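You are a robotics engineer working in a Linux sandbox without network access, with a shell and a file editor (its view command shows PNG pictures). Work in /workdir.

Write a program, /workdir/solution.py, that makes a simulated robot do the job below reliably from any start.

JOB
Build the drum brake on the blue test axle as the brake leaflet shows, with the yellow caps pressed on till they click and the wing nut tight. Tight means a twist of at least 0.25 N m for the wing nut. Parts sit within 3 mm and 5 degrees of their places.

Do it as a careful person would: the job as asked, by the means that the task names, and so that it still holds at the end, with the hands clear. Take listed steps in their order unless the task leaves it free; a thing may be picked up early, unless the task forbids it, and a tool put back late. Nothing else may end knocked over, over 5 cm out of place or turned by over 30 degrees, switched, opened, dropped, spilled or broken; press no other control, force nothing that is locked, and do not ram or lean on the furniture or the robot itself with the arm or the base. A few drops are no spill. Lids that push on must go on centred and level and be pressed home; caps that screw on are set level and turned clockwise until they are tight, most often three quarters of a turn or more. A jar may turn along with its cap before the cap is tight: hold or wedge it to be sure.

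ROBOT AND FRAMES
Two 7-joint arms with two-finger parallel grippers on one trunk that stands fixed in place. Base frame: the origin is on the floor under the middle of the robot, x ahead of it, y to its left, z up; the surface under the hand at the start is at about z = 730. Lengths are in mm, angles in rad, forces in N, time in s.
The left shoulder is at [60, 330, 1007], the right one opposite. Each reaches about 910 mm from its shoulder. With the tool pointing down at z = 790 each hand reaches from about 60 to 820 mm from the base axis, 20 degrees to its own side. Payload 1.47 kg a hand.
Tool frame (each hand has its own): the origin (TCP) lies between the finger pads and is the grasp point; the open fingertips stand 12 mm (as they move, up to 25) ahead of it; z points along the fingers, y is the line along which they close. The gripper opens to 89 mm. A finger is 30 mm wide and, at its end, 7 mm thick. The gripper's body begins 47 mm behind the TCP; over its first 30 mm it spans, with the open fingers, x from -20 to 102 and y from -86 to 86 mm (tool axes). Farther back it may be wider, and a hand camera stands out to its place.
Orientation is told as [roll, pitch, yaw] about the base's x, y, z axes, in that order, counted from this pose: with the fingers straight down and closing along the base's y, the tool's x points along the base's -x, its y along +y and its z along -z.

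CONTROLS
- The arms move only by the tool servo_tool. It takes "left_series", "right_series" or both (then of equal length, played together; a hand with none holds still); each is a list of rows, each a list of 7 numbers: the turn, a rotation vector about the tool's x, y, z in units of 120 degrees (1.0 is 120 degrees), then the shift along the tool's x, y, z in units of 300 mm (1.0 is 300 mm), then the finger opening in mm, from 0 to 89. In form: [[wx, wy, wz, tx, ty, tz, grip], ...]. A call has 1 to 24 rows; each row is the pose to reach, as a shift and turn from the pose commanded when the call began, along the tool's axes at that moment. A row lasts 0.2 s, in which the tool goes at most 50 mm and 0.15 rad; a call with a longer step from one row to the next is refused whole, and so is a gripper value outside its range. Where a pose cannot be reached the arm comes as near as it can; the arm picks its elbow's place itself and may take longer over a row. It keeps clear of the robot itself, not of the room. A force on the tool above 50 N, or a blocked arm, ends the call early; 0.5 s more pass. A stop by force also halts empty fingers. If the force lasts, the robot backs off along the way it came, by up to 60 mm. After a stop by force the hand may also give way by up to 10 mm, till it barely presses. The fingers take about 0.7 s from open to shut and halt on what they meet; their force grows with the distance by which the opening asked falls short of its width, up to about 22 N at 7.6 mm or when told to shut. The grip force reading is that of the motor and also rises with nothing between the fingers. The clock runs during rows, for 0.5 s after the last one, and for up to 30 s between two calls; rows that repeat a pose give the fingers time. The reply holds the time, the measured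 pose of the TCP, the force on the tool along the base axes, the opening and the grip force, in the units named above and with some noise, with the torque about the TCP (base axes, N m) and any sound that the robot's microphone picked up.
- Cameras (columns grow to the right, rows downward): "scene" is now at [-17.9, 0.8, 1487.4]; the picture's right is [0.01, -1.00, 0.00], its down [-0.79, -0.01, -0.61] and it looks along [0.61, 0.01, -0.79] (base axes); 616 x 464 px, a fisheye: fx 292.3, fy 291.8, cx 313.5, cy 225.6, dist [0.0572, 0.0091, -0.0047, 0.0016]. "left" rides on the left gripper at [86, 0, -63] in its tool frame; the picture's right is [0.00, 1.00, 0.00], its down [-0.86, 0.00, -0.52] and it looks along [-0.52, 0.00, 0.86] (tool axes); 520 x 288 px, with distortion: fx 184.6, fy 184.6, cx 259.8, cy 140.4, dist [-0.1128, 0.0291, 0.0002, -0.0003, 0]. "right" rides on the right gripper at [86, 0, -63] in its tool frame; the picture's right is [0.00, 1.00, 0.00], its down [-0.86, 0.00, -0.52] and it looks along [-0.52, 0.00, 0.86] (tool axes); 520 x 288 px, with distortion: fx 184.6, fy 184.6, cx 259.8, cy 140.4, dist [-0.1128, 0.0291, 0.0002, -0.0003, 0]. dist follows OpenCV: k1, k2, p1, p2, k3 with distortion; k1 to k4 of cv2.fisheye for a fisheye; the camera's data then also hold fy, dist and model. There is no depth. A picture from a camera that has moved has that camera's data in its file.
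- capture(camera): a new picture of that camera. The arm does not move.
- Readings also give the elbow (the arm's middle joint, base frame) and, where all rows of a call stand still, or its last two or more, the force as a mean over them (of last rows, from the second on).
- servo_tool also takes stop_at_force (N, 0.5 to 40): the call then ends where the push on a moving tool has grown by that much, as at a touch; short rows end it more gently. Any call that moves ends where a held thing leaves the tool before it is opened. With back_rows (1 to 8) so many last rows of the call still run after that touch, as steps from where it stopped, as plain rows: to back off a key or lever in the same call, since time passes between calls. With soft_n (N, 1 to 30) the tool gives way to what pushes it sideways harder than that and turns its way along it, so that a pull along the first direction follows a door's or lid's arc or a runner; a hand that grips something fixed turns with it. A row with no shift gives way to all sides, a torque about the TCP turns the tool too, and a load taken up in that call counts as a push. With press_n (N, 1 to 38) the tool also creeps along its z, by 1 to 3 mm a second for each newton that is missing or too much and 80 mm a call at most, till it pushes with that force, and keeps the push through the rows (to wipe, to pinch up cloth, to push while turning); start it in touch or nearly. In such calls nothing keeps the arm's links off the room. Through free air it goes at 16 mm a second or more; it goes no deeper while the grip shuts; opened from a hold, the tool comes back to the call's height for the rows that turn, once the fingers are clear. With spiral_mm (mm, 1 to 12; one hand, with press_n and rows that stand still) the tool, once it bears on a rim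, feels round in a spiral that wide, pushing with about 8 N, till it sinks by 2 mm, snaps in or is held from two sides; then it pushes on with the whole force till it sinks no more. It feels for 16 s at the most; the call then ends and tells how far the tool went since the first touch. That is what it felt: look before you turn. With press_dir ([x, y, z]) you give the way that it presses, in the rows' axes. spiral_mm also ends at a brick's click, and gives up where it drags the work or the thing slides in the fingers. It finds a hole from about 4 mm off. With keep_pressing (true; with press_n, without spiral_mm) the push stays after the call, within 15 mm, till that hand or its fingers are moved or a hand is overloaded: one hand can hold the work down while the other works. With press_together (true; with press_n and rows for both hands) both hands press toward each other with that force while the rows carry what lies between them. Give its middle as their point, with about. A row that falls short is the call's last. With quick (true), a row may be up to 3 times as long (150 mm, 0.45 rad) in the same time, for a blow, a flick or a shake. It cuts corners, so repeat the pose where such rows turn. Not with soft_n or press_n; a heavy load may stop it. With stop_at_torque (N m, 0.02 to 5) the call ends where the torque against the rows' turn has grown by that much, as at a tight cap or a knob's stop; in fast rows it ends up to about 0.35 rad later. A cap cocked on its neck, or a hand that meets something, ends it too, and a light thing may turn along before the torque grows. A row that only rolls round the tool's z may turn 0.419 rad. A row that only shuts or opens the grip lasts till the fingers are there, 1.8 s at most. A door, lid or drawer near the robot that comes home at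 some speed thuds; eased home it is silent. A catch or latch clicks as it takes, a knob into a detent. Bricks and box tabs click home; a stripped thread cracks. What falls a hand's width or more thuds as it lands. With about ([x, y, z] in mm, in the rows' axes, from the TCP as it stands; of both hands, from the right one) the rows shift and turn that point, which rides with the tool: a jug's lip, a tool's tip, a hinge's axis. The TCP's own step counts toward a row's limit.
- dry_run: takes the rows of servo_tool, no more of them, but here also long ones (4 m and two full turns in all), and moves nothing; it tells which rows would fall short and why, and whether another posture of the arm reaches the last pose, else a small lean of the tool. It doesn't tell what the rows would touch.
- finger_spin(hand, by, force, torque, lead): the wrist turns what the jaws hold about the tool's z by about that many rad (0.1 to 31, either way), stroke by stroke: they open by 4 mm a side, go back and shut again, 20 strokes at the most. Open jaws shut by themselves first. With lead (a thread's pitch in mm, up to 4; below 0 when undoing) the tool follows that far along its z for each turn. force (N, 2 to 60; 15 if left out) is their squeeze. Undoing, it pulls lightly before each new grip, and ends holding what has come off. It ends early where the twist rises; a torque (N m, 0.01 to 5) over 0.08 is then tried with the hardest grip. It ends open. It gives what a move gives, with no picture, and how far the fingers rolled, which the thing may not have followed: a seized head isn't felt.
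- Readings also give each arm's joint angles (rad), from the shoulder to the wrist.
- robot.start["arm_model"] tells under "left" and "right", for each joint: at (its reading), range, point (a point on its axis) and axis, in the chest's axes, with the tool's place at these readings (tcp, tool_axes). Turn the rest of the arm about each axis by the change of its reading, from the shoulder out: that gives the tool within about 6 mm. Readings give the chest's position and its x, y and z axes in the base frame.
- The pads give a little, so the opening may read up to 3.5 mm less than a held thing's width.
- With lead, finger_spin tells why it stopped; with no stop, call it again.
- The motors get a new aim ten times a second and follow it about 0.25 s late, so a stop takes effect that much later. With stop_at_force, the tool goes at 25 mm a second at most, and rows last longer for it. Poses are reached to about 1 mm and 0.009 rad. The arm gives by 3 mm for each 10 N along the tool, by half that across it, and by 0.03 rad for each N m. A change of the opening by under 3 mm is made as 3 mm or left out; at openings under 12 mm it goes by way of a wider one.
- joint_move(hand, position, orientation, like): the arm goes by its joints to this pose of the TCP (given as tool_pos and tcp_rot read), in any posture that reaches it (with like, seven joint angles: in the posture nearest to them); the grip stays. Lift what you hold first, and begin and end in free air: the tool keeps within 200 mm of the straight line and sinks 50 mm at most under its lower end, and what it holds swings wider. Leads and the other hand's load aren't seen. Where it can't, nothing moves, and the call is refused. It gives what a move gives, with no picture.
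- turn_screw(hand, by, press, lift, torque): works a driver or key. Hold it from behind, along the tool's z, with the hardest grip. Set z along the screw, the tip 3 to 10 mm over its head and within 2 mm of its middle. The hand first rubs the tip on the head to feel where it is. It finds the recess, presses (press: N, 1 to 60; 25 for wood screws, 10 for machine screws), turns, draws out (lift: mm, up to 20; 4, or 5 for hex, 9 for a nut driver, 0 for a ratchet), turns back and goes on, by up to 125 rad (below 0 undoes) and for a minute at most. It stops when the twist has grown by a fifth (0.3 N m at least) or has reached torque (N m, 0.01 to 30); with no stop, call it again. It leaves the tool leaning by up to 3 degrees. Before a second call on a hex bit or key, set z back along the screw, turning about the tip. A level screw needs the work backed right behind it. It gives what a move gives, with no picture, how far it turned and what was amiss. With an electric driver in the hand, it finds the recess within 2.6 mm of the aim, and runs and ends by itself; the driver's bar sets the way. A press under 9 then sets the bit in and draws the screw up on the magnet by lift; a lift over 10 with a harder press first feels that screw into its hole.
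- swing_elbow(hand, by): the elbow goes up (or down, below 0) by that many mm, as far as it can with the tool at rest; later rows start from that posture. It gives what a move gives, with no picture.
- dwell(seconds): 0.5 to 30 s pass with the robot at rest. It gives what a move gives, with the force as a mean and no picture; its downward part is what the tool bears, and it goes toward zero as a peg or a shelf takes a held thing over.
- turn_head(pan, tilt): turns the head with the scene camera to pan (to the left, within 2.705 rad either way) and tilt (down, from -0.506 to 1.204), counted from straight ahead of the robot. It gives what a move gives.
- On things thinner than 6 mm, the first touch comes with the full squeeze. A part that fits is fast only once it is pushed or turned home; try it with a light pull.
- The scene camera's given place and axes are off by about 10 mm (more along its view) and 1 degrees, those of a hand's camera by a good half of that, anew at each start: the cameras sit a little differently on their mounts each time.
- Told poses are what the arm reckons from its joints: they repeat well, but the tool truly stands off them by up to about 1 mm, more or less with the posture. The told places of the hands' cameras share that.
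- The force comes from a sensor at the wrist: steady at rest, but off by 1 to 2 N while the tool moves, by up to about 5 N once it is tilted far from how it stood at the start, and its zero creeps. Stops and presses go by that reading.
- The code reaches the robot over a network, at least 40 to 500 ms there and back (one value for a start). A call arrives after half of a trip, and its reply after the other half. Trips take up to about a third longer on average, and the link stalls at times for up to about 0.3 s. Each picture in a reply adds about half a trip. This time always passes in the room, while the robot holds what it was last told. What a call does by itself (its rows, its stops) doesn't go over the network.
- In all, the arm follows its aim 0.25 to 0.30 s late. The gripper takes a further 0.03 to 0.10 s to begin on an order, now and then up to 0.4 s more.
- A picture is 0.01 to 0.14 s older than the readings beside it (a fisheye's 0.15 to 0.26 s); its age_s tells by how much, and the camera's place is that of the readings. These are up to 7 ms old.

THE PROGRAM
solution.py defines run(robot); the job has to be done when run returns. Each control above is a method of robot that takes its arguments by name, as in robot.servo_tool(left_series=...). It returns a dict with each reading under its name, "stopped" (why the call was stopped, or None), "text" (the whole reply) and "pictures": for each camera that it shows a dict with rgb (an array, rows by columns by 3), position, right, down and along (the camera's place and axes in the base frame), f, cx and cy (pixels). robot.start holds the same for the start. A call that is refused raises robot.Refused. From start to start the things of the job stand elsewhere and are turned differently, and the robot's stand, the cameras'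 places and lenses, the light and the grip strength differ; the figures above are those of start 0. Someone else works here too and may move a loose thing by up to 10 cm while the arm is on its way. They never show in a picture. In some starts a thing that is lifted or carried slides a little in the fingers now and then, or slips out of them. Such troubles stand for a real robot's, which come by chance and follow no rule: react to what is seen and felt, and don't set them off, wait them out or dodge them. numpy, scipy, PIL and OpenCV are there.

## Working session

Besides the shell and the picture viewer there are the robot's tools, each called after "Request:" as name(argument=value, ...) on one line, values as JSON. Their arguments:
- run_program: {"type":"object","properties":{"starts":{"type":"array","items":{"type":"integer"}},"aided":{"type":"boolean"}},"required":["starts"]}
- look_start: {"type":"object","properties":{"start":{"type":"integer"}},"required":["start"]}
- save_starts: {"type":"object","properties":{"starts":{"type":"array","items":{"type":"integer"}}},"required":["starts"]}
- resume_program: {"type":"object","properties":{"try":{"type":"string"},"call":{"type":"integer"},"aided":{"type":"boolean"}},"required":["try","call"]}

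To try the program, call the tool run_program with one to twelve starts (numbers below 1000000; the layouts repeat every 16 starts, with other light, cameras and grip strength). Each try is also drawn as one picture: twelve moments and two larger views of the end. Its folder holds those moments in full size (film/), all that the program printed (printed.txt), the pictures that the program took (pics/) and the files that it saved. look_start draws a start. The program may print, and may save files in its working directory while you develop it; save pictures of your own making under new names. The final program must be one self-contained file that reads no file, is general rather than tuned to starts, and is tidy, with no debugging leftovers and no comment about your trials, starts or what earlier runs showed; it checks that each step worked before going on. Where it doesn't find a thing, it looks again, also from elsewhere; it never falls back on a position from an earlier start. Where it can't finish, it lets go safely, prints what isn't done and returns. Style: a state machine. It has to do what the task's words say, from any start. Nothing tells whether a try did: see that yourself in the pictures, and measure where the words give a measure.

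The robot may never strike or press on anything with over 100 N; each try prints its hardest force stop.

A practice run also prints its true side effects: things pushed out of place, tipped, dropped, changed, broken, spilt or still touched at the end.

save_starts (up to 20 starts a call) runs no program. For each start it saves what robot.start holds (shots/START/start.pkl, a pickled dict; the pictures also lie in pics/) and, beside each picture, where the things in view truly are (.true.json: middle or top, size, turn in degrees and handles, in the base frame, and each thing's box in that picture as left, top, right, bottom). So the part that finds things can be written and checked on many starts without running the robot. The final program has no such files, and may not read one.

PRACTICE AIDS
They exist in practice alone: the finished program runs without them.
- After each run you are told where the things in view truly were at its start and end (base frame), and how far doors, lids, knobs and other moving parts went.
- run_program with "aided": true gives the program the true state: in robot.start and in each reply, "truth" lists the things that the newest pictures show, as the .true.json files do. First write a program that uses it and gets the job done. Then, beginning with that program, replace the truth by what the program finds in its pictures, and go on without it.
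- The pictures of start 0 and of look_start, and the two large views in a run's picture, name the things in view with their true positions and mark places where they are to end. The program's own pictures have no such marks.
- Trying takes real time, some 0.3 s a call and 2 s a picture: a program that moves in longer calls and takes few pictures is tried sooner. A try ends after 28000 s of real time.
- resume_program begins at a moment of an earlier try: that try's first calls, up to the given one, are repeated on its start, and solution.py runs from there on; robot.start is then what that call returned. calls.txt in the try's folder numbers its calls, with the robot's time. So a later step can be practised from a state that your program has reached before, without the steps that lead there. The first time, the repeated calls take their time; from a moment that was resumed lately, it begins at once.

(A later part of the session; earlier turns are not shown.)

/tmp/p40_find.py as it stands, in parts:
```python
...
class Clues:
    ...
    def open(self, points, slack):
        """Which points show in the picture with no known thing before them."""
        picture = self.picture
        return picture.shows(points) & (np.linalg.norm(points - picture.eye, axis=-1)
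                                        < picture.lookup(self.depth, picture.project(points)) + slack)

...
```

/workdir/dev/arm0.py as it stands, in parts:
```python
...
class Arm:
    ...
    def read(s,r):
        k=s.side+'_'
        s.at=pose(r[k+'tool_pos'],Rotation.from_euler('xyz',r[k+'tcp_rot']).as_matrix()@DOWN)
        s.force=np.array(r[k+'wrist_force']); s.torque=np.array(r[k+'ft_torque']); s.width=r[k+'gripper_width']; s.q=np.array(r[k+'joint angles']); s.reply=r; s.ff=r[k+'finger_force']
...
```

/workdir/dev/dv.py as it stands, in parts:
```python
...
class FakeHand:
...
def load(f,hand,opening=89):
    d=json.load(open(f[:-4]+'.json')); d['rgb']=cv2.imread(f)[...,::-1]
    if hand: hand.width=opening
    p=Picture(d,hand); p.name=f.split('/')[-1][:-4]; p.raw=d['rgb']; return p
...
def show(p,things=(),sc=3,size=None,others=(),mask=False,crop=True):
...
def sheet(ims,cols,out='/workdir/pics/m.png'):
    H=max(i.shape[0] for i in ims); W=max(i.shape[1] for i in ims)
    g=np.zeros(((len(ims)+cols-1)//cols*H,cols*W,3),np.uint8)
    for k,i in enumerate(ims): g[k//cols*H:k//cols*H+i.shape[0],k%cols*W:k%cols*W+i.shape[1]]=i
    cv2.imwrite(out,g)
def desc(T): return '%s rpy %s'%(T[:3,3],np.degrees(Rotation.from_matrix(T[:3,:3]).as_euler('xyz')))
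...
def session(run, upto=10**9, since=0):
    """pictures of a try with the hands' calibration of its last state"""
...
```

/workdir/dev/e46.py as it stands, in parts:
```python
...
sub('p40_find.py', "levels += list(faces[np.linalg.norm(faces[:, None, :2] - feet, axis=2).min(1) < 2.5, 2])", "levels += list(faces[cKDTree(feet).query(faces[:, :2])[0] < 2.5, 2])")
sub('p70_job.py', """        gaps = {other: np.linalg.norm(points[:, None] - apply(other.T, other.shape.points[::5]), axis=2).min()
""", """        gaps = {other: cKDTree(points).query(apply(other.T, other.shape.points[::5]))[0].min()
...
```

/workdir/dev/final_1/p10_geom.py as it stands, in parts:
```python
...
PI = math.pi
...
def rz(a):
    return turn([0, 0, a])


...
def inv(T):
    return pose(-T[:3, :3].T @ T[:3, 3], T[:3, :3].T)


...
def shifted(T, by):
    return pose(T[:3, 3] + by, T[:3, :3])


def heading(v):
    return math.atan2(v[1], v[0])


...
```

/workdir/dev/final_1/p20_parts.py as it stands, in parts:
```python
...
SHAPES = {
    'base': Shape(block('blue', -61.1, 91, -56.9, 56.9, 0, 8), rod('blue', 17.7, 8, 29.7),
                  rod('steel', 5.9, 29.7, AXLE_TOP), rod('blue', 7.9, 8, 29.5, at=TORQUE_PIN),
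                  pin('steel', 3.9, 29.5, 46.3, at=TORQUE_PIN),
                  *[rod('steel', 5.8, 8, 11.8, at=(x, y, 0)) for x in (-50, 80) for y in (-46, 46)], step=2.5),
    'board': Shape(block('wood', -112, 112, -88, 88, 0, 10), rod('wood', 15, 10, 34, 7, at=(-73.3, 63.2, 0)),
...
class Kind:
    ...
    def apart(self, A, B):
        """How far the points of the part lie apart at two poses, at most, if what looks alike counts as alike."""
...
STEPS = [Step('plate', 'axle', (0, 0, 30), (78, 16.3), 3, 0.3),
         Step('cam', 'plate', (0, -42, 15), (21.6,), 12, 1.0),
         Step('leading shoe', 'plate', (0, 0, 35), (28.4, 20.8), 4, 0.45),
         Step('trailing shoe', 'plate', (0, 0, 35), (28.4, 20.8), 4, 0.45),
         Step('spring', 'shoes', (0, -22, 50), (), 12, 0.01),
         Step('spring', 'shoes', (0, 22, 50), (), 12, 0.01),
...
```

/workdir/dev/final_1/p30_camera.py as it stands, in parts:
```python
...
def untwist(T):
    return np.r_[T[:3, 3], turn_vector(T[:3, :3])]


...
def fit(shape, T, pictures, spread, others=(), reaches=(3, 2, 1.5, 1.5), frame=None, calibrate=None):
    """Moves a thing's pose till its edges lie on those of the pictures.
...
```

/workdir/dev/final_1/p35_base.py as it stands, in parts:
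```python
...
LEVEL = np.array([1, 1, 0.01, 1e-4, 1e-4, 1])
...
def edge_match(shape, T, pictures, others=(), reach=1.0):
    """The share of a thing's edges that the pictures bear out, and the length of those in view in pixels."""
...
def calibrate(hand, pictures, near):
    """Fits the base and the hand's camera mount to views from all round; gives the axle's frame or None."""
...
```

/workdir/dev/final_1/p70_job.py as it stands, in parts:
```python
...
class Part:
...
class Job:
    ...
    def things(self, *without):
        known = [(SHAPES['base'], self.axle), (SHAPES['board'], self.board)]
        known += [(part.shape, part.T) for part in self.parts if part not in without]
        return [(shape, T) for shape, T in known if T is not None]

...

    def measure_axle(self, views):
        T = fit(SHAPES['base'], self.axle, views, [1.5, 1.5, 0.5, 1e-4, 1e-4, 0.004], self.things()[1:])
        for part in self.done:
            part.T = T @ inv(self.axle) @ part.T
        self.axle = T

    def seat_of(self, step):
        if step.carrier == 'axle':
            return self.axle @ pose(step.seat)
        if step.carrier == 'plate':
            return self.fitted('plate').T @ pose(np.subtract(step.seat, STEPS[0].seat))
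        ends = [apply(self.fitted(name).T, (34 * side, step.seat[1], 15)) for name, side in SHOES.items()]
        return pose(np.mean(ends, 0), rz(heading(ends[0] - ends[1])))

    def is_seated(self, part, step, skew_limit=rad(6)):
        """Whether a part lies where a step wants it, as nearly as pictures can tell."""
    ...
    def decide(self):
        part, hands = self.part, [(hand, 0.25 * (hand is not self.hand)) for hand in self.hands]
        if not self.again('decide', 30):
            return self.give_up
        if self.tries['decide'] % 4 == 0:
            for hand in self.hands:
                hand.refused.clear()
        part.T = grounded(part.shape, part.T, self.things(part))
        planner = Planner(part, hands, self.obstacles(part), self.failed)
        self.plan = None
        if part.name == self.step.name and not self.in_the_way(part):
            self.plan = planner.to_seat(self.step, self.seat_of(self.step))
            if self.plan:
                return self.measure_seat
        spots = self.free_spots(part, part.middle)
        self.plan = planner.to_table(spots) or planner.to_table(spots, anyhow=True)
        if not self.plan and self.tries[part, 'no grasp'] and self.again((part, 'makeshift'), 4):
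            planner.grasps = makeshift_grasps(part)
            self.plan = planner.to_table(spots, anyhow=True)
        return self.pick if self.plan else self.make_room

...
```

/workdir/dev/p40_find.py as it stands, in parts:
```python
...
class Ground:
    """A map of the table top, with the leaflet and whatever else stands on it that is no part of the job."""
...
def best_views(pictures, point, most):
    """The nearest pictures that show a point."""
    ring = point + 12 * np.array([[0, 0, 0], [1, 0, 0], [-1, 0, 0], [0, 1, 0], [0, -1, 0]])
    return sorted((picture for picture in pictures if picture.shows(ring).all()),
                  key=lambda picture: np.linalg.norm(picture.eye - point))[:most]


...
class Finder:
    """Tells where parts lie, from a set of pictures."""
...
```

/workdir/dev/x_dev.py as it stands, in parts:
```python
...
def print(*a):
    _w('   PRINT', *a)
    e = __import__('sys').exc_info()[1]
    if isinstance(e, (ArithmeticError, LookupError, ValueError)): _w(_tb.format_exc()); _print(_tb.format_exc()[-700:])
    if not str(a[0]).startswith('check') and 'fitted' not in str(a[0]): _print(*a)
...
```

```bash
cd /workdir/dev; cat > t20.py <<'EOF'
from dv import *
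import types
run='049_start508'
def ld(h,*ns): return [load(f'/workdir/runs/{run}/pics/{n:03d}_{h.side}.png',h) for n in ns]
L,Rr=FakeHand('left'),FakeHand('right')
near=np.array([560,0,730.])
allp=[]
for h,cal,tab in ((L,(11,14,18,22,25,29),(41,45,48,52,55,59,62,66,69,73)),(Rr,(79,83,89,92,96,99),(103,107,110,115,118,121,125,128,132,135))):
    v=ld(h,*cal); A=calibrate(h,v,near); print(h.side,desc(A),untwist(h.mount))
    v+=ld(h,*tab)
    A=fit(SHAPES['base'],A,best_views(v,A[:3,3],12),LEVEL*[3,3,1,1,1,0.03],reaches=(3,2,2,1.5,1.2,1.2),calibrate=h); print(h.side,desc(A),untwist(h.mount))
    allp+=v
g=Ground(allp,A)
pickle.dump((L.mount,L.wood,Rr.mount,Rr.wood,A,g.__dict__),open('c508.pkl','wb'))
EOF
python3 t20.py
cat > t21.py <<'EOF'
from dv import *
run='049_start508'
def ld(h,*ns): return [load(f'/workdir/runs/{run}/pics/{n:03d}_{h.side}.png',h) for n in ns]
lm,lw,rm,rw,A,gd=pickle.load(open('c508.pkl','rb'))
L=FakeHand('left',lm); L.wood=lw
g=Ground.__new__(Ground); g.__dict__.update(gd)
j=Job.__new__(Job); j.parts=[Part(s.name) for s in STEPS]; j.done=[]; j.axle=A; j.board=None; j.ground=g; j.tries=Counter()
for p,s in zip(j.parts[:10],STEPS):
    p.T=j.seat_of(s); p.fast=True; j.done.append(p)
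d=j.parts[10]
ims=[]
for tri in ((1133,1136,1139),(1187,1190,1193),(1243,1246,1249),(1297,1300,1303),(1348,1351,1354),(2662,2665,2668)):
    v=ld(L,*tri); d.T=j.seat_of(j.step)
    j.measure_axle(v)
    f=Finder(v,j.things(d),g).near(d.kind,d.T); d.T=f.T
    print(tri,'axle',desc(j.axle),'match %.2f'%f.match,'off',untwist(inv(j.seat_of(j.step))@f.T)*[1,1,1,57.3,57.3,57.3],'apart %.2f'%d.kind.apart(f.T,j.seat_of(j.step)),j.is_seated(d,j.step))
    ims+= [show(p,[(d.shape,f.T),(SHAPES['base'],j.axle)],size=(400,400),others=j.things()) for p in v[:2]]
sheet(ims[:8],4,'/workdir/dev/m.png')
EOF
python3 t21.py
```

```text
left [559.46   1.42 730.  ] rpy [ -0.    -0.   -89.77] [ 0.35  2.46 -0.71 -0.    0.   -0.  ]
left [559.39   1.49 730.  ] rpy [  0.    -0.   -89.78] [ 0.29  3.09 -0.49  0.    0.01 -0.  ]
right [560.99  -2.04 730.  ] rpy [ -0.    -0.   -89.81] [ 6.41  2.91 -0.84 -0.   -0.01 -0.01]
right [560.85  -1.77 729.99] rpy [ -0.   -0.  -90.3] [ 7.36  2.99 -0.41 -0.   -0.01  0.  ]
(1133, 1136, 1139) axle [559.92  -1.29 730.2 ] rpy [ -0.    -0.   -90.24] match 0.80 off [ -2.88  -0.24   0.41   0.    -0.   144.48] apart 3.42 False
(1187, 1190, 1193) axle [559.71   0.64 730.01] rpy [ -0.    -0.   -90.09] match 0.80 off [-0.83  0.16  0.4   0.    0.   -2.99] apart 4.11 False
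(1243, 1246, 1249) axle [559.6    0.89 729.16] rpy [ -0.    -0.   -89.98] match 0.75 off [-1.21 -0.11  0.74  0.    0.   -0.47] apart 1.87 True
(1297, 1300, 1303) axle [559.42   1.21 729.16] rpy [ -0.    -0.   -89.84] match 0.81 off [ -0.56   0.07   0.87   0.    -0.   138.54] apart 6.56 False
(1348, 1351, 1354) axle [559.28   0.93 729.83] rpy [ -0.   -0.  -89.8] match 0.82 off [-0.41  0.42  0.73  0.    0.    3.78] apart 4.73 False
(2662, 2665, 2668) axle [559.08   1.01 729.13] rpy [ -0.    -0.   -89.73] match 0.75 off [-1.04  0.32  0.58  0.    0.    1.29] apart 2.56 True
```

```bash
cd /workdir/dev; cat > t22.py <<'EOF'
exec(open('t21.py').read().split('ims=[]')[0])
ns=sorted(int(os.path.basename(f).split('_')[0]) for f in glob.glob(f'/workdir/runs/{run}/pics/*_left.png')); ns=[n for n in ns if n>=1078]
groups=[]; cur=[]
for n in ns:
    if cur and n-cur[-1]>=10: groups.append(cur); cur=[]
    cur.append(n)
groups.append(cur)
for gr in groups:
    if len(gr)<3 or gr[0]<1100: continue
    for k in range(0,len(gr),3):
        tri=gr[k:k+3]; v=ld(L,*tri)
        if k==len(gr)-3 and k>0: continue
        j.measure_axle(v)
        if k and k==len(gr)-6: continue
        d.T=j.seat_of(j.step)
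        f=Finder(v,j.things(d),g).near(d.kind,d.T); d.T=f.T
        off=untwist(inv(j.seat_of(j.step))@f.T)*[1,1,1,57.3,57.3,57.3]; off[5]=(off[5]+36)%72-36
        print(tri[0],len(gr),'axle',j.axle[:3,3],'%.2f'%np.degrees(heading(j.axle[:,0])),'match %.2f'%f.match,'off',off[[0,1,2,5]],'apart %.2f'%d.kind.apart(f.T,j.seat_of(j.step)),j.is_seated(d,j.step),flush=True)
EOF
time python3 t22.py
```

```text
1133 9 axle [560.02  -1.31 730.19] -90.29 match 0.79 off [-2.83 -0.33  0.43  0.49] apart 3.40 False
1187 9 axle [559.64   0.76 729.95] -90.08 match 0.82 off [-0.96  0.18  0.56 -3.38] apart 4.68 False
1243 9 axle [559.17   1.58 729.38] -89.64 match 0.77 off [-0.6   0.21  0.27 -0.79] apart 1.52 True
1297 9 axle [559.34   1.28 729.23] -89.69 match 0.81 off [-0.51  0.13  0.77 -5.6 ] apart 6.65 False
1348 9 axle [559.33   0.9  729.63] -89.70 match 0.81 off [-0.44  0.37  0.92  3.69] apart 4.66 False
1391 13 axle [559.15   1.27 729.38] -89.67 match 0.82 off [-0.84 -0.2   0.53 10.13] apart 11.82 False
1400 13 axle [559.22   0.88 729.47] -89.49 match 0.80 off [-1.02  0.45  1.1   9.93] apart 11.89 False
1409 13 axle [559.47   1.27 729.46] -89.68 match 0.75 off [-0.48 -0.35  0.78 10.23] apart 11.69 False
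1418 13 axle [559.62   1.13 729.47] -89.64 match 0.80 off [-0.47 -0.32  0.88 10.16] apart 11.59 False
1428 13 axle [559.69   0.76 729.8 ] -89.67 match 0.74 off [ 0.15 -0.92 -0.35  9.89] apart 11.62 False
1454 9 axle [559.44   1.07 729.88] -89.74 match 0.82 off [-0.57  0.51  0.63  4.58] apart 5.76 False
1505 9 axle [559.11   1.01 729.13] -89.62 match 0.73 off [-0.78  0.17  0.58  3.45] apart 4.58 False
1557 9 axle [559.31   1.3  729.43] -89.62 match 0.77 off [-0.49 -0.05  0.6  -2.4 ] apart 3.15 True
1612 9 axle [559.29   1.1  729.54] -89.51 match 0.83 off [-0.72  0.53  1.05 -3.76] apart 5.07 False
1663 9 axle [559.33   1.11 729.65] -89.74 match 0.83 off [-0.31 -0.13  1.08 -0.64] apart 1.49 True
1717 9 axle [559.42   1.09 729.73] -89.73 match 0.83 off [-0.32  0.27  0.62 -0.52] apart 1.16 True
1771 9 axle [559.29   1.03 729.87] -89.77 match 0.81 off [-0.37  0.21  0.69 -0.47] apart 1.16 True
1821 9 axle [558.99   1.49 729.19] -89.63 match 0.83 off [-0.49  0.22  0.76 -0.63] apart 1.44 True
1878 9 axle [559.06   1.74 729.41] -89.51 match 0.81 off [-0.2   0.16  0.45 -3.52] apart 4.09 False
1930 9 axle [559.14   2.28 729.24] -89.40 match 0.73 off [ 0.56 -0.14  0.15 -0.19] apart 0.80 True
1982 9 axle [559.26   2.05 729.32] -89.43 match 0.81 off [0.48 0.24 0.68 4.44] apart 5.38 False
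2035 9 axle [559.32   2.18 729.12] -89.60 match 0.82 off [ 0.95  0.04  1.52 -0.44] apart 2.08 True
2086 9 axle [559.13   2.04 729.18] -89.58 match 0.77 off [0.09 0.2  0.47 1.12] apart 1.50 True
2140 9 axle [559.04   2.52 729.39] -89.66 match 0.82 off [1.26 0.55 1.1  3.8 ] apart 5.60 False
2191 9 axle [559.21   2.61 729.29] -89.61 match 0.84 off [ 1.    0.59  1.15 -0.33] apart 1.91 True
2247 9 axle [559.12   1.88 729.53] -89.47 match 0.80 off [ 0.3   0.29  0.49 -3.71] apart 4.46 False
2299 9 axle [559.43   2.17 729.11] -89.62 match 0.73 off [ 0.4   0.01  0.46 -0.08] apart 0.68 True
2350 9 axle [559.6    2.58 729.32] -89.82 match 0.82 off [  0.78   0.03   1.25 -12.82] apart 14.72 False
2403 9 axle [559.18   2.3  729.64] -89.67 match 0.76 off [ 0.24  0.23 -0.25  1.07] apart 1.51 True
2455 9 axle [559.57   2.64 729.44] -89.81 match 0.82 off [ 0.67 -0.05  1.15 -1.19] apart 2.27 True
2508 9 axle [559.25   2.26 729.75] -89.69 match 0.74 off [ 0.2   0.12 -0.27  0.23] apart 0.55 True
2560 9 axle [558.97   2.66 729.47] -89.81 match 0.81 off [1.1  0.73 1.03 3.96] apart 5.71 False
2611 9 axle [559.16   2.29 729.56] -89.67 match 0.75 off [-0.06  0.47 -0.01 -3.77] apart 4.55 False
2662 3 axle [559.16   2.3  729.53] -89.63 match 0.76 off [ 0.1   0.16 -0.08  1.19] apart 1.48 True
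real	0m40.178s
user	0m39.838s
sys	0m0.408s
```

View /workdir/dev/m.png

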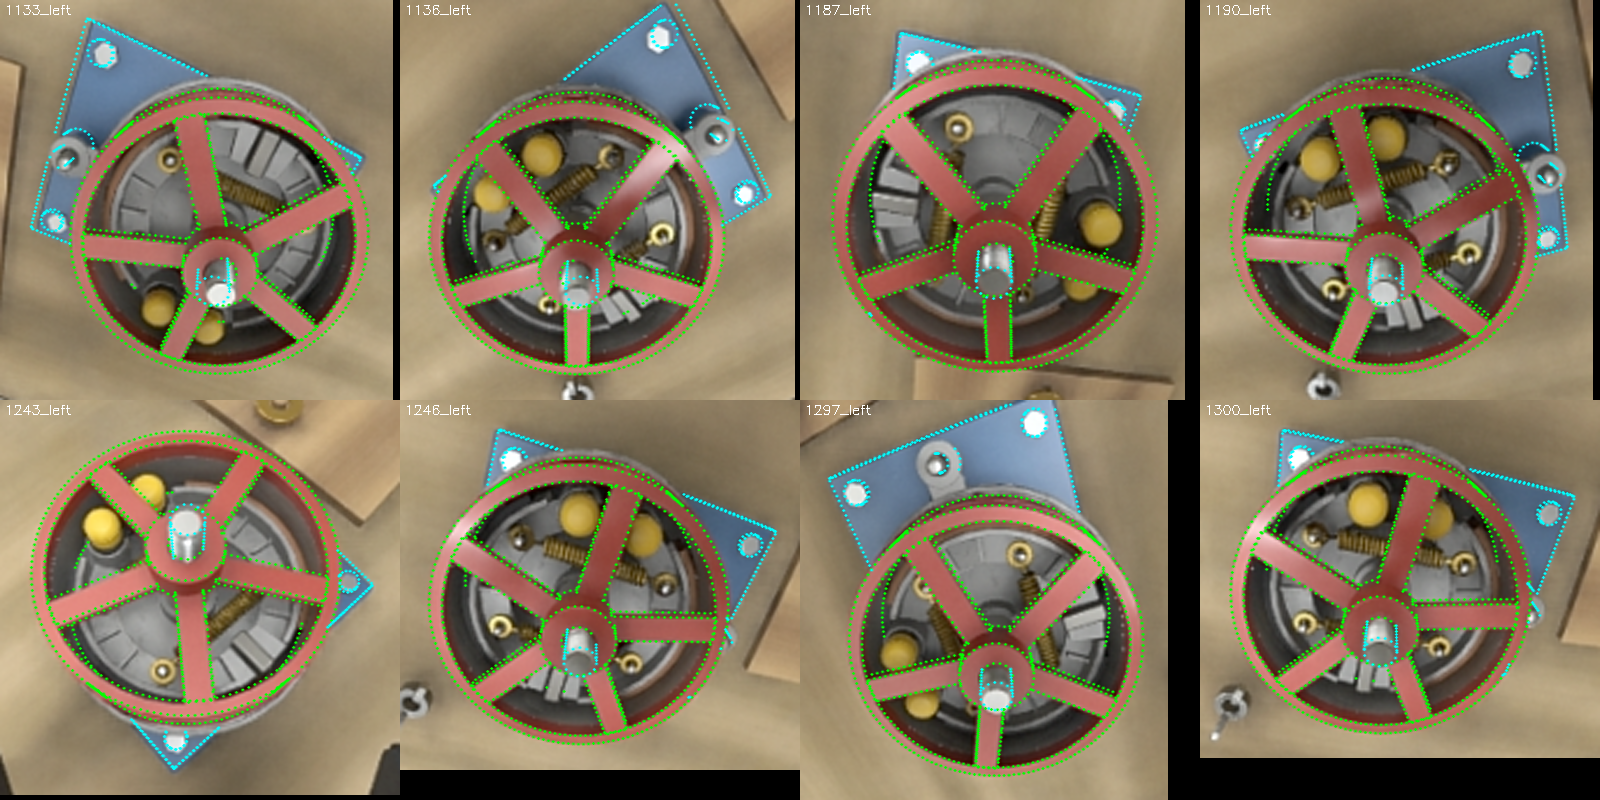

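```bash
cd /workdir/dev; cat > t23.py <<'EOF'
exec(open('t21.py').read().split('ims=[]')[0])
Rr=FakeHand('right',rm); Rr.wood=rw
base=SHAPES['base']
def rep(tag,v): print(tag,j.axle[:3,3],'%.2f'%np.degrees(heading(j.axle[:,0])),'match %.2f %.0f'%edge_match(base,j.axle,v,j.things()[1:]),flush=True)
for tri in ((1013,1016,1019),(1065,1068,1071)):
    v=ld(Rr,*tri); j.measure_axle(v); rep(tri,v)
v=ld(L,1088,1091,1094); j.measure_axle(v); rep('seat',v)
A0=j.axle.copy()
for tri in ((1133,1136,1139),(1142,1145,1148),(1187,1190,1193),(1197,1200,1203),(1243,1246,1249),(1253,1256,1259),(1297,1300,1303),(1306,1309,1312),(1348,1351,1354)):
    v=ld(L,*tri); d.T=j.seat_of(j.step); j.measure_axle(v); rep(tri,v)
print('basins')
for tri in ((1088,1091,1094),(1133,1136,1139),(1187,1190,1193),(1243,1246,1249),(1253,1256,1259)):
    v=ld(L,*tri); d.T=j.seat_of(j.step) if tri[0]>1100 else None
    for dy in (-6,-4,-3,-2,0,1.5,4):
        S=A.copy(); S[:2,3]=559.6,dy
        T=fit(base,S,v,[1.5,1.5,0.5,1e-4,1e-4,0.004],j.things()[1:])
        print(tri[0],dy,T[:3,3],'%.2f'%edge_match(base,T,v,j.things()[1:])[0],end=' | ')
    print()
EOF
time python3 t23.py
```

```text
(1013, 1016, 1019) [560.37  -1.69 729.44] -90.24 match 0.74 1074
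(1065, 1068, 1071) [560.43  -1.85 729.22] -90.26 match 0.74 1408
seat [560.34  -2.17 729.79] -90.25 match 0.47 1292
(1133, 1136, 1139) [559.71  -2.21 730.06] -90.05 match 0.50 1248
(1142, 1145, 1148) [559.79  -2.37 730.54] -90.02 match 0.42 1014
(1187, 1190, 1193) [559.68  -2.81 730.54] -89.91 match 0.51 1212
(1197, 1200, 1203) [559.82  -2.84 730.63] -89.96 match 0.43 931
(1243, 1246, 1249) [559.59  -2.96 729.75] -89.87 match 0.47 1170
(1253, 1256, 1259) [559.78  -2.5  729.15] -90.01 match 0.49 917
(1297, 1300, 1303) [559.6   -2.71 728.69] -89.93 match 0.47 1164
(1306, 1309, 1312) [559.64  -2.51 728.67] -89.81 match 0.45 788
(1348, 1351, 1354) [559.4   -2.65 729.16] -89.66 match 0.50 1268
basins
1088 -6 [559.59  -6.07 729.6 ] 0.43 | 1088 -4 [559.35  -3.58 730.05] 0.49 | 1088 -3 [559.4   -2.99 730.  ] 0.51 | 1088 -2 [559.57  -2.29 730.18] 0.49 | 1088 0 [559.27   1.16 729.93] 0.72 | 1088 1.5 [559.26   1.42 730.22] 0.73 | 1088 4 [559.23   2.95 730.13] 0.66 | 
1133 -6 [559.41  -5.94 730.27] 0.46 | 1133 -4 [559.38  -3.88 730.35] 0.50 | 1133 -3 [559.4   -3.12 730.39] 0.52 | 1133 -2 [559.5   -1.96 730.43] 0.50 | 1133 0 [559.46   1.14 730.46] 0.76 | 1133 1.5 [559.49   1.34 730.5 ] 0.75 | 1133 4 [559.59   2.9  730.27] 0.74 | 
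1187 -6 [560.04  -5.58 730.01] 0.45 | 1187 -4 [559.88  -3.74 730.08] 0.51 | 1187 -3 [559.68  -3.26 730.12] 0.51 | 1187 -2 [559.83  -2.09 730.21] 0.48 | 1187 0 [559.49   0.87 730.04] 0.76 | 1187 1.5 [559.54   1.21 730.01] 0.75 | 1187 4 [559.47   2.79 730.19] 0.73 | 
1243 -6 [559.81  -5.93 729.37] 0.40 | 1243 -4 [559.57  -3.56 729.2 ] 0.47 | 1243 -3 [559.67  -2.97 729.27] 0.48 | 1243 -2 [559.74  -2.47 729.25] 0.46 | 1243 0 [559.57   0.87 729.21] 0.70 | 1243 1.5 [559.61   1.62 729.37] 0.69 | 1243 4 [559.43   2.57 730.04] 0.67 | 
1253 -6 [559.8   -6.19 729.72] 0.36 | 1253 -4 [560.03  -3.04 729.23] 0.45 | 1253 -3 [559.97  -2.49 729.39] 0.48 | 1253 -2 [559.61  -2.22 729.68] 0.46 | 1253 0 [559.71   1.08 729.55] 0.72 | 1253 1.5 [559.92   1.88 729.9 ] 0.72 | 1253 4 [559.47   2.76 729.77] 0.73 | 
real	0m10.746s
user	0m10.781s
sys	0m0.144s
```

```bash
cd /workdir/dev; cat > t24.py <<'EOF'
from dv import *
base=SHAPES['base']; spread=[1.5,1.5,0.5,1e-4,1e-4,0.004]
SH=[np.zeros(3)]+[3*rz(k*PI/3)[:,0] for k in range(6)]
for run in sys.argv[1:]:
    S,H,P,g=session(run); n=0; gaps=[]; t0=time.time(); last={}
    for a,b in zip(S,S[1:]):
        if a['state'] not in ('measure_seat','inspect','audit'): continue
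        if np.allclose(a['axle'],b['axle']): continue
        v=[p for p in P if a['call']<p.number<=b['call']]
        if not v: continue
        others=[(SHAPES[nm],T) for nm,T,*_ in a['parts'] if T is not None]
        fits=[fit(base,shifted(a['axle'],s),v,spread,others) for s in SH]
        m=np.array([edge_match(base,T,v,others) for T in fits]); k=m[:,0].argmax(); n+=1
        gaps.append(m[k,0]-m[0,0])
        if m[k,0]-m[0,0]>0.03: print(run,a['state'],a['call'],v[0].side,'m0 %.2f best %.2f len %.0f'%(m[0,0],m[k,0],m[k,1]),'first',fits[0][:2,3],'best',fits[k][:2,3],'own last',last.get(v[0].side),flush=True)
        last[v[0].side]=b['axle'][:2,3]
        for p in v: p.__dict__.pop('tones',0)
    print(run,n,'max gap %.3f'%max(gaps),'sec/call %.2f'%((time.time()-t0)/n),last,flush=True)
EOF
(timeout 280 python3 t24.py 047_start440 047_start441 047_start442 047_start443 > o1.txt 2>&1 &  timeout 280 python3 t24.py 047_start444 047_start445 047_start446 047_start447 > o2.txt 2>&1; wait); cat o1.txt o2.txt
```

```text
047_start440 29 max gap 0.004 sec/call 1.20 {'right': array([560.05, -50.09]), 'left': array([560.15, -50.29])}
047_start441 38 max gap 0.000 sec/call 1.32 {'left': array([609.44, 100.22]), 'right': array([609.79, 100.63])}
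047_start442 30 max gap 0.011 sec/call 1.30 {'left': array([560.72,  -0.81]), 'right': array([560.01,  -0.12])}
047_start443 38 max gap 0.011 sec/call 1.10 {'left': array([510.66, 100.27]), 'right': array([510.05, 100.04])}
047_start444 measure_seat 858 right m0 0.62 best 0.65 len 818 first [560.32  -0.96] best [560.85  -2.24] own last [560.46  -0.92]
047_start444 27 max gap 0.030 sec/call 1.26 {'right': array([560.19,  -0.65]), 'left': array([559.58,  -0.69])}
047_start445 32 max gap 0.001 sec/call 1.20 {'right': array([459.78,  -0.11]), 'left': array([460.66,  -1.11])}
047_start446 measure_seat 1197 right m0 0.68 best 0.71 len 826 first [460.18 100.06] best [459.39  98.54] own last [460.16  99.96]
047_start446 measure_seat 1264 right m0 0.67 best 0.71 len 894 first [460.02 100.22] best [458.73 101.03] own last [460.18 100.06]
047_start446 36 max gap 0.038 sec/call 1.38 {'left': array([460.44,  99.97]), 'right': array([460.02, 100.22])}
047_start447 28 max gap 0.028 sec/call 1.03 {'right': array([510.08, -50.49]), 'left': array([510.38, -49.76])}
```

```bash
cd /workdir/dev; python3 - <<'EOF'
s=open('p70_job.py').read()
old='''    def measure_axle(self, views):
        T = fit(SHAPES['base'], self.axle, views, [1.5, 1.5, 0.5, 1e-4, 1e-4, 0.004], self.things()[1:])
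'''
new='''    def measure_axle(self, views):
        """Fits the base anew, also from beside its last place, as the two arms may not quite agree on that."""
        base, others, spread = SHAPES['base'], self.things()[1:], [1.5, 1.5, 0.5, 1e-4, 1e-4, 0.004]
        starts = [self.axle] + [shifted(self.axle, 3 * rz(k * PI / 3)[:, 0]) for k in range(6)]
        fits = [fit(base, start, views, spread, others) for start in starts]
        T = max(fits, key=lambda T: edge_match(base, T, views, others)[0] + 0.1 * (T is fits[0]))
'''
assert s.count(old)==1
open('p70_job.py','w').write(s.replace(old,new))
EOF
grep -n "def shifted" -A3 p10_geom.py
cat > t25.py <<'EOF'
exec(open('t21.py').read().split('ims=[]')[0])
Rr=FakeHand('right',rm); Rr.wood=rw
base=SHAPES['base']
def rep(tag,v): print(tag,j.axle[:3,3],'%.2f'%np.degrees(heading(j.axle[:,0])),'match %.2f %.0f'%edge_match(base,j.axle,v,j.things()[1:]),flush=True)
for tri in ((1013,1016,1019),(1065,1068,1071)):
    v=ld(Rr,*tri); j.measure_axle(v); rep(tri,v)
v=ld(L,1088,1091,1094); j.measure_axle(v); rep('seat',v)
v=ld(L,1133,1136,1139); d.T=j.seat_of(j.step); j.measure_axle(v); rep('inspect',v)
d.T=Finder(v,j.things(d),g).near(d.kind,d.T).T; print('seated',j.is_seated(d,j.step),d.kind.apart(d.T,j.seat_of(j.step)))
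d.T=None; v=ld(Rr,1065,1068,1071); j.measure_axle(v); rep('back to right',v)
j.measure_axle([]); print('no views',j.axle[:3,3])
EOF
python3 t25.py; cat p[0-9][0-9]_*.py > ../solution.py; python3 -m py_compile ../solution.py; python3 lint.py; mkdir -p final_2; cp p[0-9][0-9]_*.py ../solution.py final_2/; diff final_1/solution.py ../solution.py; md5sum ../solution.py
```

```text
77:def shifted(T, by):
78-    return pose(T[:3, 3] + by, T[:3, :3])
79-
80-
(1013, 1016, 1019) [560.37  -1.69 729.44] -90.24 match 0.74 1074
(1065, 1068, 1071) [560.43  -1.85 729.22] -90.26 match 0.74 1408
seat [558.96   1.31 729.79] -90.09 match 0.75 1284
inspect [559.23   1.15 730.26] -89.99 match 0.77 1263
seated True 0.9288046389859292
back to right [560.57  -1.79 729.56] -90.22 match 0.73 1411
no views [560.57  -1.79 729.56]
unused: []
local limbs ['step', 'eye']
local tones ['layer']
1786c1786,1790
<         T = fit(SHAPES['base'], self.axle, views, [1.5, 1.5, 0.5, 1e-4, 1e-4, 0.004], self.things()[1:])
---
>         """Fits the base anew, also from beside its last place, as the two arms may not quite agree on that."""
>         base, others, spread = SHAPES['base'], self.things()[1:], [1.5, 1.5, 0.5, 1e-4, 1e-4, 0.004]
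>         starts = [self.axle] + [shifted(self.axle, 3 * rz(k * PI / 3)[:, 0]) for k in range(6)]
>         fits = [fit(base, start, views, spread, others) for start in starts]
>         T = max(fits, key=lambda T: edge_match(base, T, views, others)[0] + 0.1 * (T is fits[0]))
74b65e594b354e417afa3c9c56a87dac  ../solution.py
```

Request:
run_program(starts=[508,510,511,512,513])

```text
start 508: the program ran to its end; ended at 2036 s after 1146 calls; force stops 0; side effects: none; picture: runs/050_start508/film.png
truly, at the start (base frame, mm): backing plate middle [433.0, 225.0, 749.0], turned -107.0 degrees; brake cam middle [721.0, 27.0, 752.0], turned 93.0 degrees; leading shoe middle [452.0, -343.0, 741.0], turned -131.0 degrees; trailing shoe middle [471.0, -204.0, 741.0], turned 29.0 degrees; return spring middle [429.0, -67.0, 735.0], turned -130.0 degrees; return spring middle [549.0, -196.0, 745.0], turned 102.0 degrees; link plate middle [630.0, -196.0, 749.0], turned -85.0 degrees; axle sleeve middle [397.0, 17.0, 744.0], turned -64.0 degrees; brake drum middle [609.0, 170.0, 756.0], turned 86.0 degrees; axle washer middle [624.0, -134.0, 749.0], turned -85.0 degrees; pin cap middle [563.0, -374.0, 736.0], turned 45.0 degrees; pin cap middle [666.0, -24.0, 736.0], turned 115.0 degrees; wing nut middle [573.0, -47.0, 750.0], turned -57.0 degrees; brake parts board middle [632.0, -221.0, 747.0], turned -85.0 degrees; red tape gun middle [543.0, 442.0, 759.0], turned 5.0 degrees
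truly, at the end (base frame, mm): backing plate middle [560.0, -11.0, 779.0], turned -90.0 degrees; brake cam middle [518.0, 0.0, 767.0], turned 90.0 degrees; leading shoe middle [561.0, -29.0, 776.0], turned -91.0 degrees; trailing shoe middle [561.0, 29.0, 776.0], turned -90.0 degrees; return spring middle [539.0, 0.0, 780.0], turned -90.0 degrees; return spring middle [582.0, 0.0, 780.0], turned 90.0 degrees; link plate middle [602.0, -1.0, 788.0], turned -90.0 degrees; axle sleeve middle [560.0, 0.0, 790.0], turned -79.0 degrees; brake drum middle [560.0, 0.0, 796.0], turned 54.0 degrees; axle washer middle [560.0, 0.0, 823.0], turned -69.0 degrees; pin cap middle [602.0, 13.0, 796.0], turned 91.0 degrees; pin cap middle [602.0, -13.0, 796.0], turned 117.0 degrees; wing nut middle [560.0, 0.0, 837.0], turned 34.0 degrees; red tape gun middle [543.0, 442.0, 759.0], turned 5.0 degrees; brown carton back bottom flap middle [431.0, 670.0, 741.0], turned to 0.0 degrees (shut 90.0, open 0.0); brown carton back wall middle [520.0, 670.0, 741.0], turned to 178.0 degrees (shut 90.0, open 0.0)
truly, parts that move: brown carton right bottom flap turns from 90 (shut) to 0 (open) degrees: -0 at the start, -0 to -0 on the way, -0 at the end; brown carton back bottom flap turns from 90 (shut) to 0 (open) degrees: 0 at the start, 0 to 0 on the way, 0 at the end; brown carton right wall turns from 90 (shut) to 0 (open) degrees: 2 at the start, 2 to 2 on the way, 2 at the end; brown carton back wall turns from 90 (shut) to 0 (open) degrees: 178 at the start, 178 to 178 on the way, 178 at the end; brown carton right top flap turns from 90 (shut) to 0 (open) degrees: -0 at the start, -0 to -0 on the way, -0 at the end; brown carton back top flap turns from 90 (shut) to 0 (open) degrees: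 0 at the start, 0 to 0 on the way, 0 at the end
plate fitted
cam fitted
leading shoe fitted
trailing shoe fitted
spring fitted
spring fitted
link fitted
cap fitted
cap fitted
sleeve fitted
drum fitted
washer fitted
wing nut tightened to 0.51 N m
nut fitted

start 510: the program ran to its end; ended at 1758 s after 1240 calls; force stops 0; side effects: none; picture: runs/050_start510/film.png
truly, at the start (base frame, mm): backing plate middle [351.0, 277.0, 749.0], turned -11.0 degrees; brake cam middle [319.0, 106.0, 752.0], turned 113.0 degrees; leading shoe middle [315.0, -201.0, 741.0], turned 7.0 degrees; trailing shoe middle [333.0, -18.0, 741.0], turned -180.0 degrees; return spring middle [512.0, 97.0, 743.0], turned 102.0 degrees; return spring middle [470.0, -272.0, 735.0], turned 16.0 degrees; link plate middle [510.0, -110.0, 749.0], turned -90.0 degrees; axle sleeve middle [617.0, -50.0, 744.0], turned 164.0 degrees; brake drum middle [543.0, 316.0, 756.0], turned 62.0 degrees; axle washer middle [510.0, -47.0, 749.0], turned -90.0 degrees; pin cap middle [336.0, 65.0, 736.0], turned 116.0 degrees; pin cap middle [385.0, -48.0, 736.0], turned -124.0 degrees; wing nut middle [570.0, -242.0, 752.0], turned -141.0 degrees; brake parts board middle [510.0, -135.0, 747.0], turned -90.0 degrees
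truly, at the end (base frame, mm): backing plate middle [459.0, 89.0, 779.0], turned -90.0 degrees; brake cam middle [418.0, 100.0, 767.0], turned 90.0 degrees; leading shoe middle [460.0, 71.0, 776.0], turned -90.0 degrees; trailing shoe middle [461.0, 129.0, 776.0], turned -90.0 degrees; return spring middle [438.0, 100.0, 780.0], turned 89.0 degrees; return spring middle [482.0, 100.0, 780.0], turned 90.0 degrees; link plate middle [501.0, 100.0, 788.0], turned -90.0 degrees; brake drum middle [460.0, 100.0, 796.0], turned 54.0 degrees; axle washer middle [460.0, 100.0, 823.0], turned -74.0 degrees; pin cap middle [501.0, 87.0, 796.0], turned 130.0 degrees; pin cap middle [501.0, 113.0, 796.0], turned -66.0 degrees; wing nut middle [460.0, 100.0, 837.0], turned -65.0 degrees; red tape gun middle [443.0, 542.0, 759.0], turned 5.0 degrees; brown carton back bottom flap middle [331.0, 770.0, 741.0], turned to 0.0 degrees (shut 90.0, open 0.0)
truly, parts that move: brown carton right bottom flap turns from 90 (shut) to 0 (open) degrees: -0 at the start, -0 to -0 on the way, -0 at the end; brown carton right wall turns from 90 (shut) to 0 (open) degrees: 2 at the start, 2 to 2 on the way, 2 at the end; brown carton back bottom flap turns from 90 (shut) to 0 (open) degrees: 0 at the start, 0 to 0 on the way, 0 at the end; brown carton back wall turns from 90 (shut) to 0 (open) degrees: 178 at the start, 178 to 178 on the way, 178 at the end; brown carton right top flap turns from 90 (shut) to 0 (open) degrees: -0 at the start, -0 to -0 on the way, -0 at the end; light switch rocker turns from -7 (shut) to 7 (open) degrees: 7 at the start, 7 to 7 on the way, 7 at the end; brown carton back top flap turns from 90 (shut) to 0 (open) degrees: 0 at the start, 0 to 0 on the way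, 0 at the end
plate fitted
cam fitted
the leading shoe slipped out
leading shoe fitted
trailing shoe fitted
spring fitted
spring fitted
link fitted
cap fitted
cap fitted
sleeve fitted
drum fitted
washer fitted
wing nut tightened to 0.55 N m
nut fitted

start 511: the program ran to its end; ended at 2290 s after 1393 calls; force stops 0; side effects: none; picture: runs/050_start511/film.png
truly, at the start (base frame, mm): backing plate middle [386.0, 223.0, 749.0], turned -170.0 degrees; brake cam middle [442.0, -56.0, 752.0], turned -51.0 degrees; leading shoe middle [353.0, -286.0, 741.0], turned 16.0 degrees; trailing shoe middle [373.0, 28.0, 741.0], turned -113.0 degrees; return spring middle [575.0, -97.0, 741.0], turned -178.0 degrees; return spring middle [398.0, -404.0, 735.0], turned -178.0 degrees; link plate middle [560.0, -260.0, 749.0], turned -90.0 degrees; axle sleeve middle [529.0, -18.0, 752.0], turned 135.0 degrees; brake drum middle [591.0, 208.0, 756.0], turned -8.0 degrees; axle washer middle [560.0, -197.0, 749.0], turned -90.0 degrees; pin cap middle [654.0, -94.0, 736.0], turned -31.0 degrees; pin cap middle [389.0, -89.0, 736.0], turned 116.0 degrees; wing nut middle [408.0, -161.0, 742.0], turned 3.0 degrees; brake parts board middle [560.0, -285.0, 747.0], turned -90.0 degrees; red tape gun middle [493.0, 392.0, 759.0], turned 5.0 degrees
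truly, at the end (base frame, mm): backing plate middle [510.0, -61.0, 779.0], turned -89.0 degrees; leading shoe middle [511.0, -79.0, 776.0], turned -89.0 degrees; trailing shoe middle [510.0, -20.0, 776.0], turned -90.0 degrees; return spring middle [488.0, -50.0, 780.0], turned 91.0 degrees; return spring middle [532.0, -50.0, 780.0], turned -89.0 degrees; link plate middle [551.0, -49.0, 788.0], turned -89.0 degrees; axle sleeve middle [510.0, -50.0, 790.0], turned 120.0 degrees; brake drum middle [510.0, -50.0, 796.0], turned -19.0 degrees; axle washer middle [510.0, -50.0, 823.0], turned -75.0 degrees; pin cap middle [551.0, -36.0, 796.0], turned -15.0 degrees; pin cap middle [552.0, -62.0, 796.0], turned 103.0 degrees; wing nut middle [510.0, -50.0, 837.0], turned 98.0 degrees; brown carton right bottom flap middle [385.0, 585.0, 734.0], turned to -0.0 degrees (shut 90.0, open 0.0); red tape gun middle [493.0, 392.0, 759.0], turned 5.0 degrees; brown carton back bottom flap middle [381.0, 620.0, 741.0], turned to 0.0 degrees (shut 90.0, open 0.0); brown carton right wall middle [470.0, 585.0, 734.0], turned to 2.0 degrees (shut 90.0, open 0.0)
truly, parts that move: brown carton right bottom flap turns from 90 (shut) to 0 (open) degrees: -0 at the start, -0 to -0 on the way, -0 at the end; brown carton back bottom flap turns from 90 (shut) to 0 (open) degrees: 0 at the start, 0 to 0 on the way, 0 at the end; brown carton back wall turns from 90 (shut) to 0 (open) degrees: 178 at the start, 178 to 178 on the way, 178 at the end; brown carton right wall turns from 90 (shut) to 0 (open) degrees: 2 at the start, 2 to 2 on the way, 2 at the end; brown carton right top flap turns from 90 (shut) to 0 (open) degrees: -0 at the start, -0 to -0 on the way, -0 at the end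; brown carton back top flap turns from 90 (shut) to 0 (open) degrees: 0 at the start, 0 to 0 on the way, 0 at the end
the cam slipped out
plate fitted
pick: out of reach
cam fitted
leading shoe fitted
trailing shoe fitted
spring fitted
the spring slipped out
spring fitted
link fitted
cap fitted
cap fitted
sleeve fitted
drum fitted
washer fitted
wing nut tightened to 0.46 N m
nut fitted

start 512: the program ran to its end; ended at 1418 s after 1031 calls; force stops 0; side effects: none; picture: runs/050_start512/film.png
truly, at the start (base frame, mm): backing plate middle [354.0, 282.0, 749.0], turned 97.0 degrees; brake cam middle [375.0, 116.0, 752.0], turned 75.0 degrees; leading shoe middle [314.0, -53.0, 741.0], turned -180.0 degrees; trailing shoe middle [334.0, -175.0, 741.0], turned -5.0 degrees; return spring middle [528.0, 171.0, 735.0], turned 45.0 degrees; return spring middle [452.0, -276.0, 745.0], turned -153.0 degrees; link plate middle [523.0, -154.0, 749.0], turned -91.0 degrees; axle sleeve middle [590.0, 21.0, 744.0], turned 95.0 degrees; brake drum middle [564.0, 301.0, 756.0], turned -96.0 degrees; axle washer middle [524.0, -91.0, 749.0], turned -91.0 degrees; pin cap middle [674.0, -294.0, 736.0], turned -129.0 degrees; pin cap middle [376.0, -319.0, 736.0], turned 67.0 degrees; wing nut middle [596.0, -311.0, 744.0], turned 92.0 degrees; brake leaflet middle [769.0, -9.0, 863.0], turned -86.0 degrees; brake parts board middle [523.0, -179.0, 747.0], turned -91.0 degrees
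truly, at the end (base frame, mm): backing plate middle [460.0, 39.0, 779.0], turned -90.0 degrees; brake cam middle [418.0, 50.0, 767.0], turned 90.0 degrees; leading shoe middle [461.0, 21.0, 776.0], turned -90.0 degrees; trailing shoe middle [461.0, 79.0, 776.0], turned -90.0 degrees; return spring middle [438.0, 50.0, 780.0], turned 90.0 degrees; return spring middle [482.0, 50.0, 780.0], turned -90.0 degrees; link plate middle [502.0, 50.0, 788.0], turned -90.0 degrees; brake drum middle [460.0, 50.0, 796.0], turned -162.0 degrees; axle washer middle [460.0, 50.0, 823.0], turned -75.0 degrees; pin cap middle [502.0, 63.0, 796.0], turned -84.0 degrees; pin cap middle [502.0, 37.0, 796.0], turned 114.0 degrees; wing nut middle [460.0, 50.0, 837.0], turned -68.0 degrees; red tape gun middle [443.0, 492.0, 759.0], turned 5.0 degrees; brown carton back bottom flap middle [331.0, 720.0, 741.0], turned to 0.0 degrees (shut 90.0, open 0.0); brown carton back wall middle [420.0, 720.0, 741.0], turned to 178.0 degrees (shut 90.0, open 0.0); brake parts board middle [523.0, -179.0, 747.0], turned -91.0 degrees
truly, parts that move: brown carton right wall turns from 90 (shut) to 0 (open) degrees: 2 at the start, 2 to 2 on the way, 2 at the end; brown carton back bottom flap turns from 90 (shut) to 0 (open) degrees: 0 at the start, 0 to 0 on the way, 0 at the end; brown carton back wall turns from 90 (shut) to 0 (open) degrees: 178 at the start, 178 to 178 on the way, 178 at the end; brown carton back top flap turns from 90 (shut) to 0 (open) degrees: 0 at the start, 0 to 0 on the way, 0 at the end; brown carton right bottom flap turns from 90 (shut) to 0 (open) degrees: -0 at the start, -0 to -0 on the way, -0 at the end; brown carton right top flap turns from 90 (shut) to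 0 (open) degrees: -0 at the start, -0 to -0 on the way, -0 at the end
plate fitted
cam fitted
leading shoe fitted
trailing shoe fitted
spring fitted
spring fitted
link fitted
cap fitted
cap fitted
sleeve fitted
drum fitted
washer fitted
wing nut tightened to 0.50 N m
nut fitted

start 513: the program ran to its end; ended at 1693 s after 1198 calls; force stops 0; side effects: none; picture: runs/050_start513/film.png
truly, at the start (base frame, mm): backing plate middle [285.0, 145.0, 749.0], turned -176.0 degrees; brake cam middle [551.0, 111.0, 752.0], turned 50.0 degrees; leading shoe middle [263.0, -149.0, 741.0], turned 96.0 degrees; trailing shoe middle [271.0, -10.0, 741.0], turned 137.0 degrees; return spring middle [323.0, -319.0, 735.0], turned 112.0 degrees; return spring middle [524.0, -96.0, 735.0], turned -32.0 degrees; link plate middle [467.0, -217.0, 749.0], turned -85.0 degrees; axle sleeve middle [342.0, -228.0, 744.0], turned -160.0 degrees; brake drum middle [458.0, 144.0, 756.0], turned 90.0 degrees; axle washer middle [461.0, -155.0, 749.0], turned -85.0 degrees; pin cap middle [228.0, -260.0, 736.0], turned 130.0 degrees; pin cap middle [512.0, -280.0, 746.0], turned -83.0 degrees; wing nut middle [455.0, 0.0, 750.0], turned -22.0 degrees; brake parts board middle [469.0, -242.0, 747.0], turned -85.0 degrees; brake leaflet middle [721.0, -72.0, 863.0], turned -78.0 degrees
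truly, at the end (base frame, mm): backing plate middle [410.0, -11.0, 779.0], turned -89.0 degrees; brake cam middle [367.0, 0.0, 767.0], turned 91.0 degrees; leading shoe middle [411.0, -29.0, 776.0], turned -89.0 degrees; trailing shoe middle [410.0, 30.0, 776.0], turned -90.0 degrees; return spring middle [388.0, 1.0, 780.0], turned -89.0 degrees; link plate middle [451.0, 1.0, 788.0], turned -90.0 degrees; axle sleeve middle [410.0, 1.0, 790.0], turned -127.0 degrees; brake drum middle [410.0, 0.0, 796.0], turned 53.0 degrees; axle washer middle [410.0, 1.0, 823.0], turned -70.0 degrees; pin cap middle [451.0, 14.0, 796.0], turned 152.0 degrees; pin cap middle [452.0, -12.0, 796.0], turned -52.0 degrees; wing nut middle [410.0, 0.0, 837.0], turned 94.0 degrees; red tape gun middle [393.0, 442.0, 759.0], turned 5.0 degrees; brown carton right wall middle [370.0, 635.0, 734.0], turned to 2.0 degrees (shut 90.0, open 0.0); brown carton back bottom flap middle [281.0, 670.0, 741.0], turned to 0.0 degrees (shut 90.0, open 0.0); brown carton back wall middle [370.0, 670.0, 741.0], turned to 178.0 degrees (shut 90.0, open 0.0)
truly, parts that move: brown carton right bottom flap turns from 90 (shut) to 0 (open) degrees: -0 at the start, -0 to -0 on the way, -0 at the end; brown carton right wall turns from 90 (shut) to 0 (open) degrees: 2 at the start, 2 to 2 on the way, 2 at the end; brown carton back bottom flap turns from 90 (shut) to 0 (open) degrees: 0 at the start, 0 to 0 on the way, 0 at the end; brown carton back wall turns from 90 (shut) to 0 (open) degrees: 178 at the start, 178 to 178 on the way, 178 at the end; brown carton right top flap turns from 90 (shut) to 0 (open) degrees: -0 at the start, -0 to -0 on the way, -0 at the end; brown carton back top flap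 turns from 90 (shut) to 0 (open) degrees: 0 at the start, 0 to 0 on the way, 0 at the end
plate fitted
cam fitted
pick: the fingers stopped at 0.0 mm
leading shoe fitted
trailing shoe fitted
spring fitted
spring fitted
link fitted
cap fitted
cap fitted
sleeve fitted
drum fitted
washer fitted
wing nut tightened to 0.78 N m
nut fitted
```

```bash
cd /workdir; python3 dev/inner.py 050_start510,460,100 050_start511,510,-50 050_start512,460,50 050_start513,410,0
```

```text
(no output)
```

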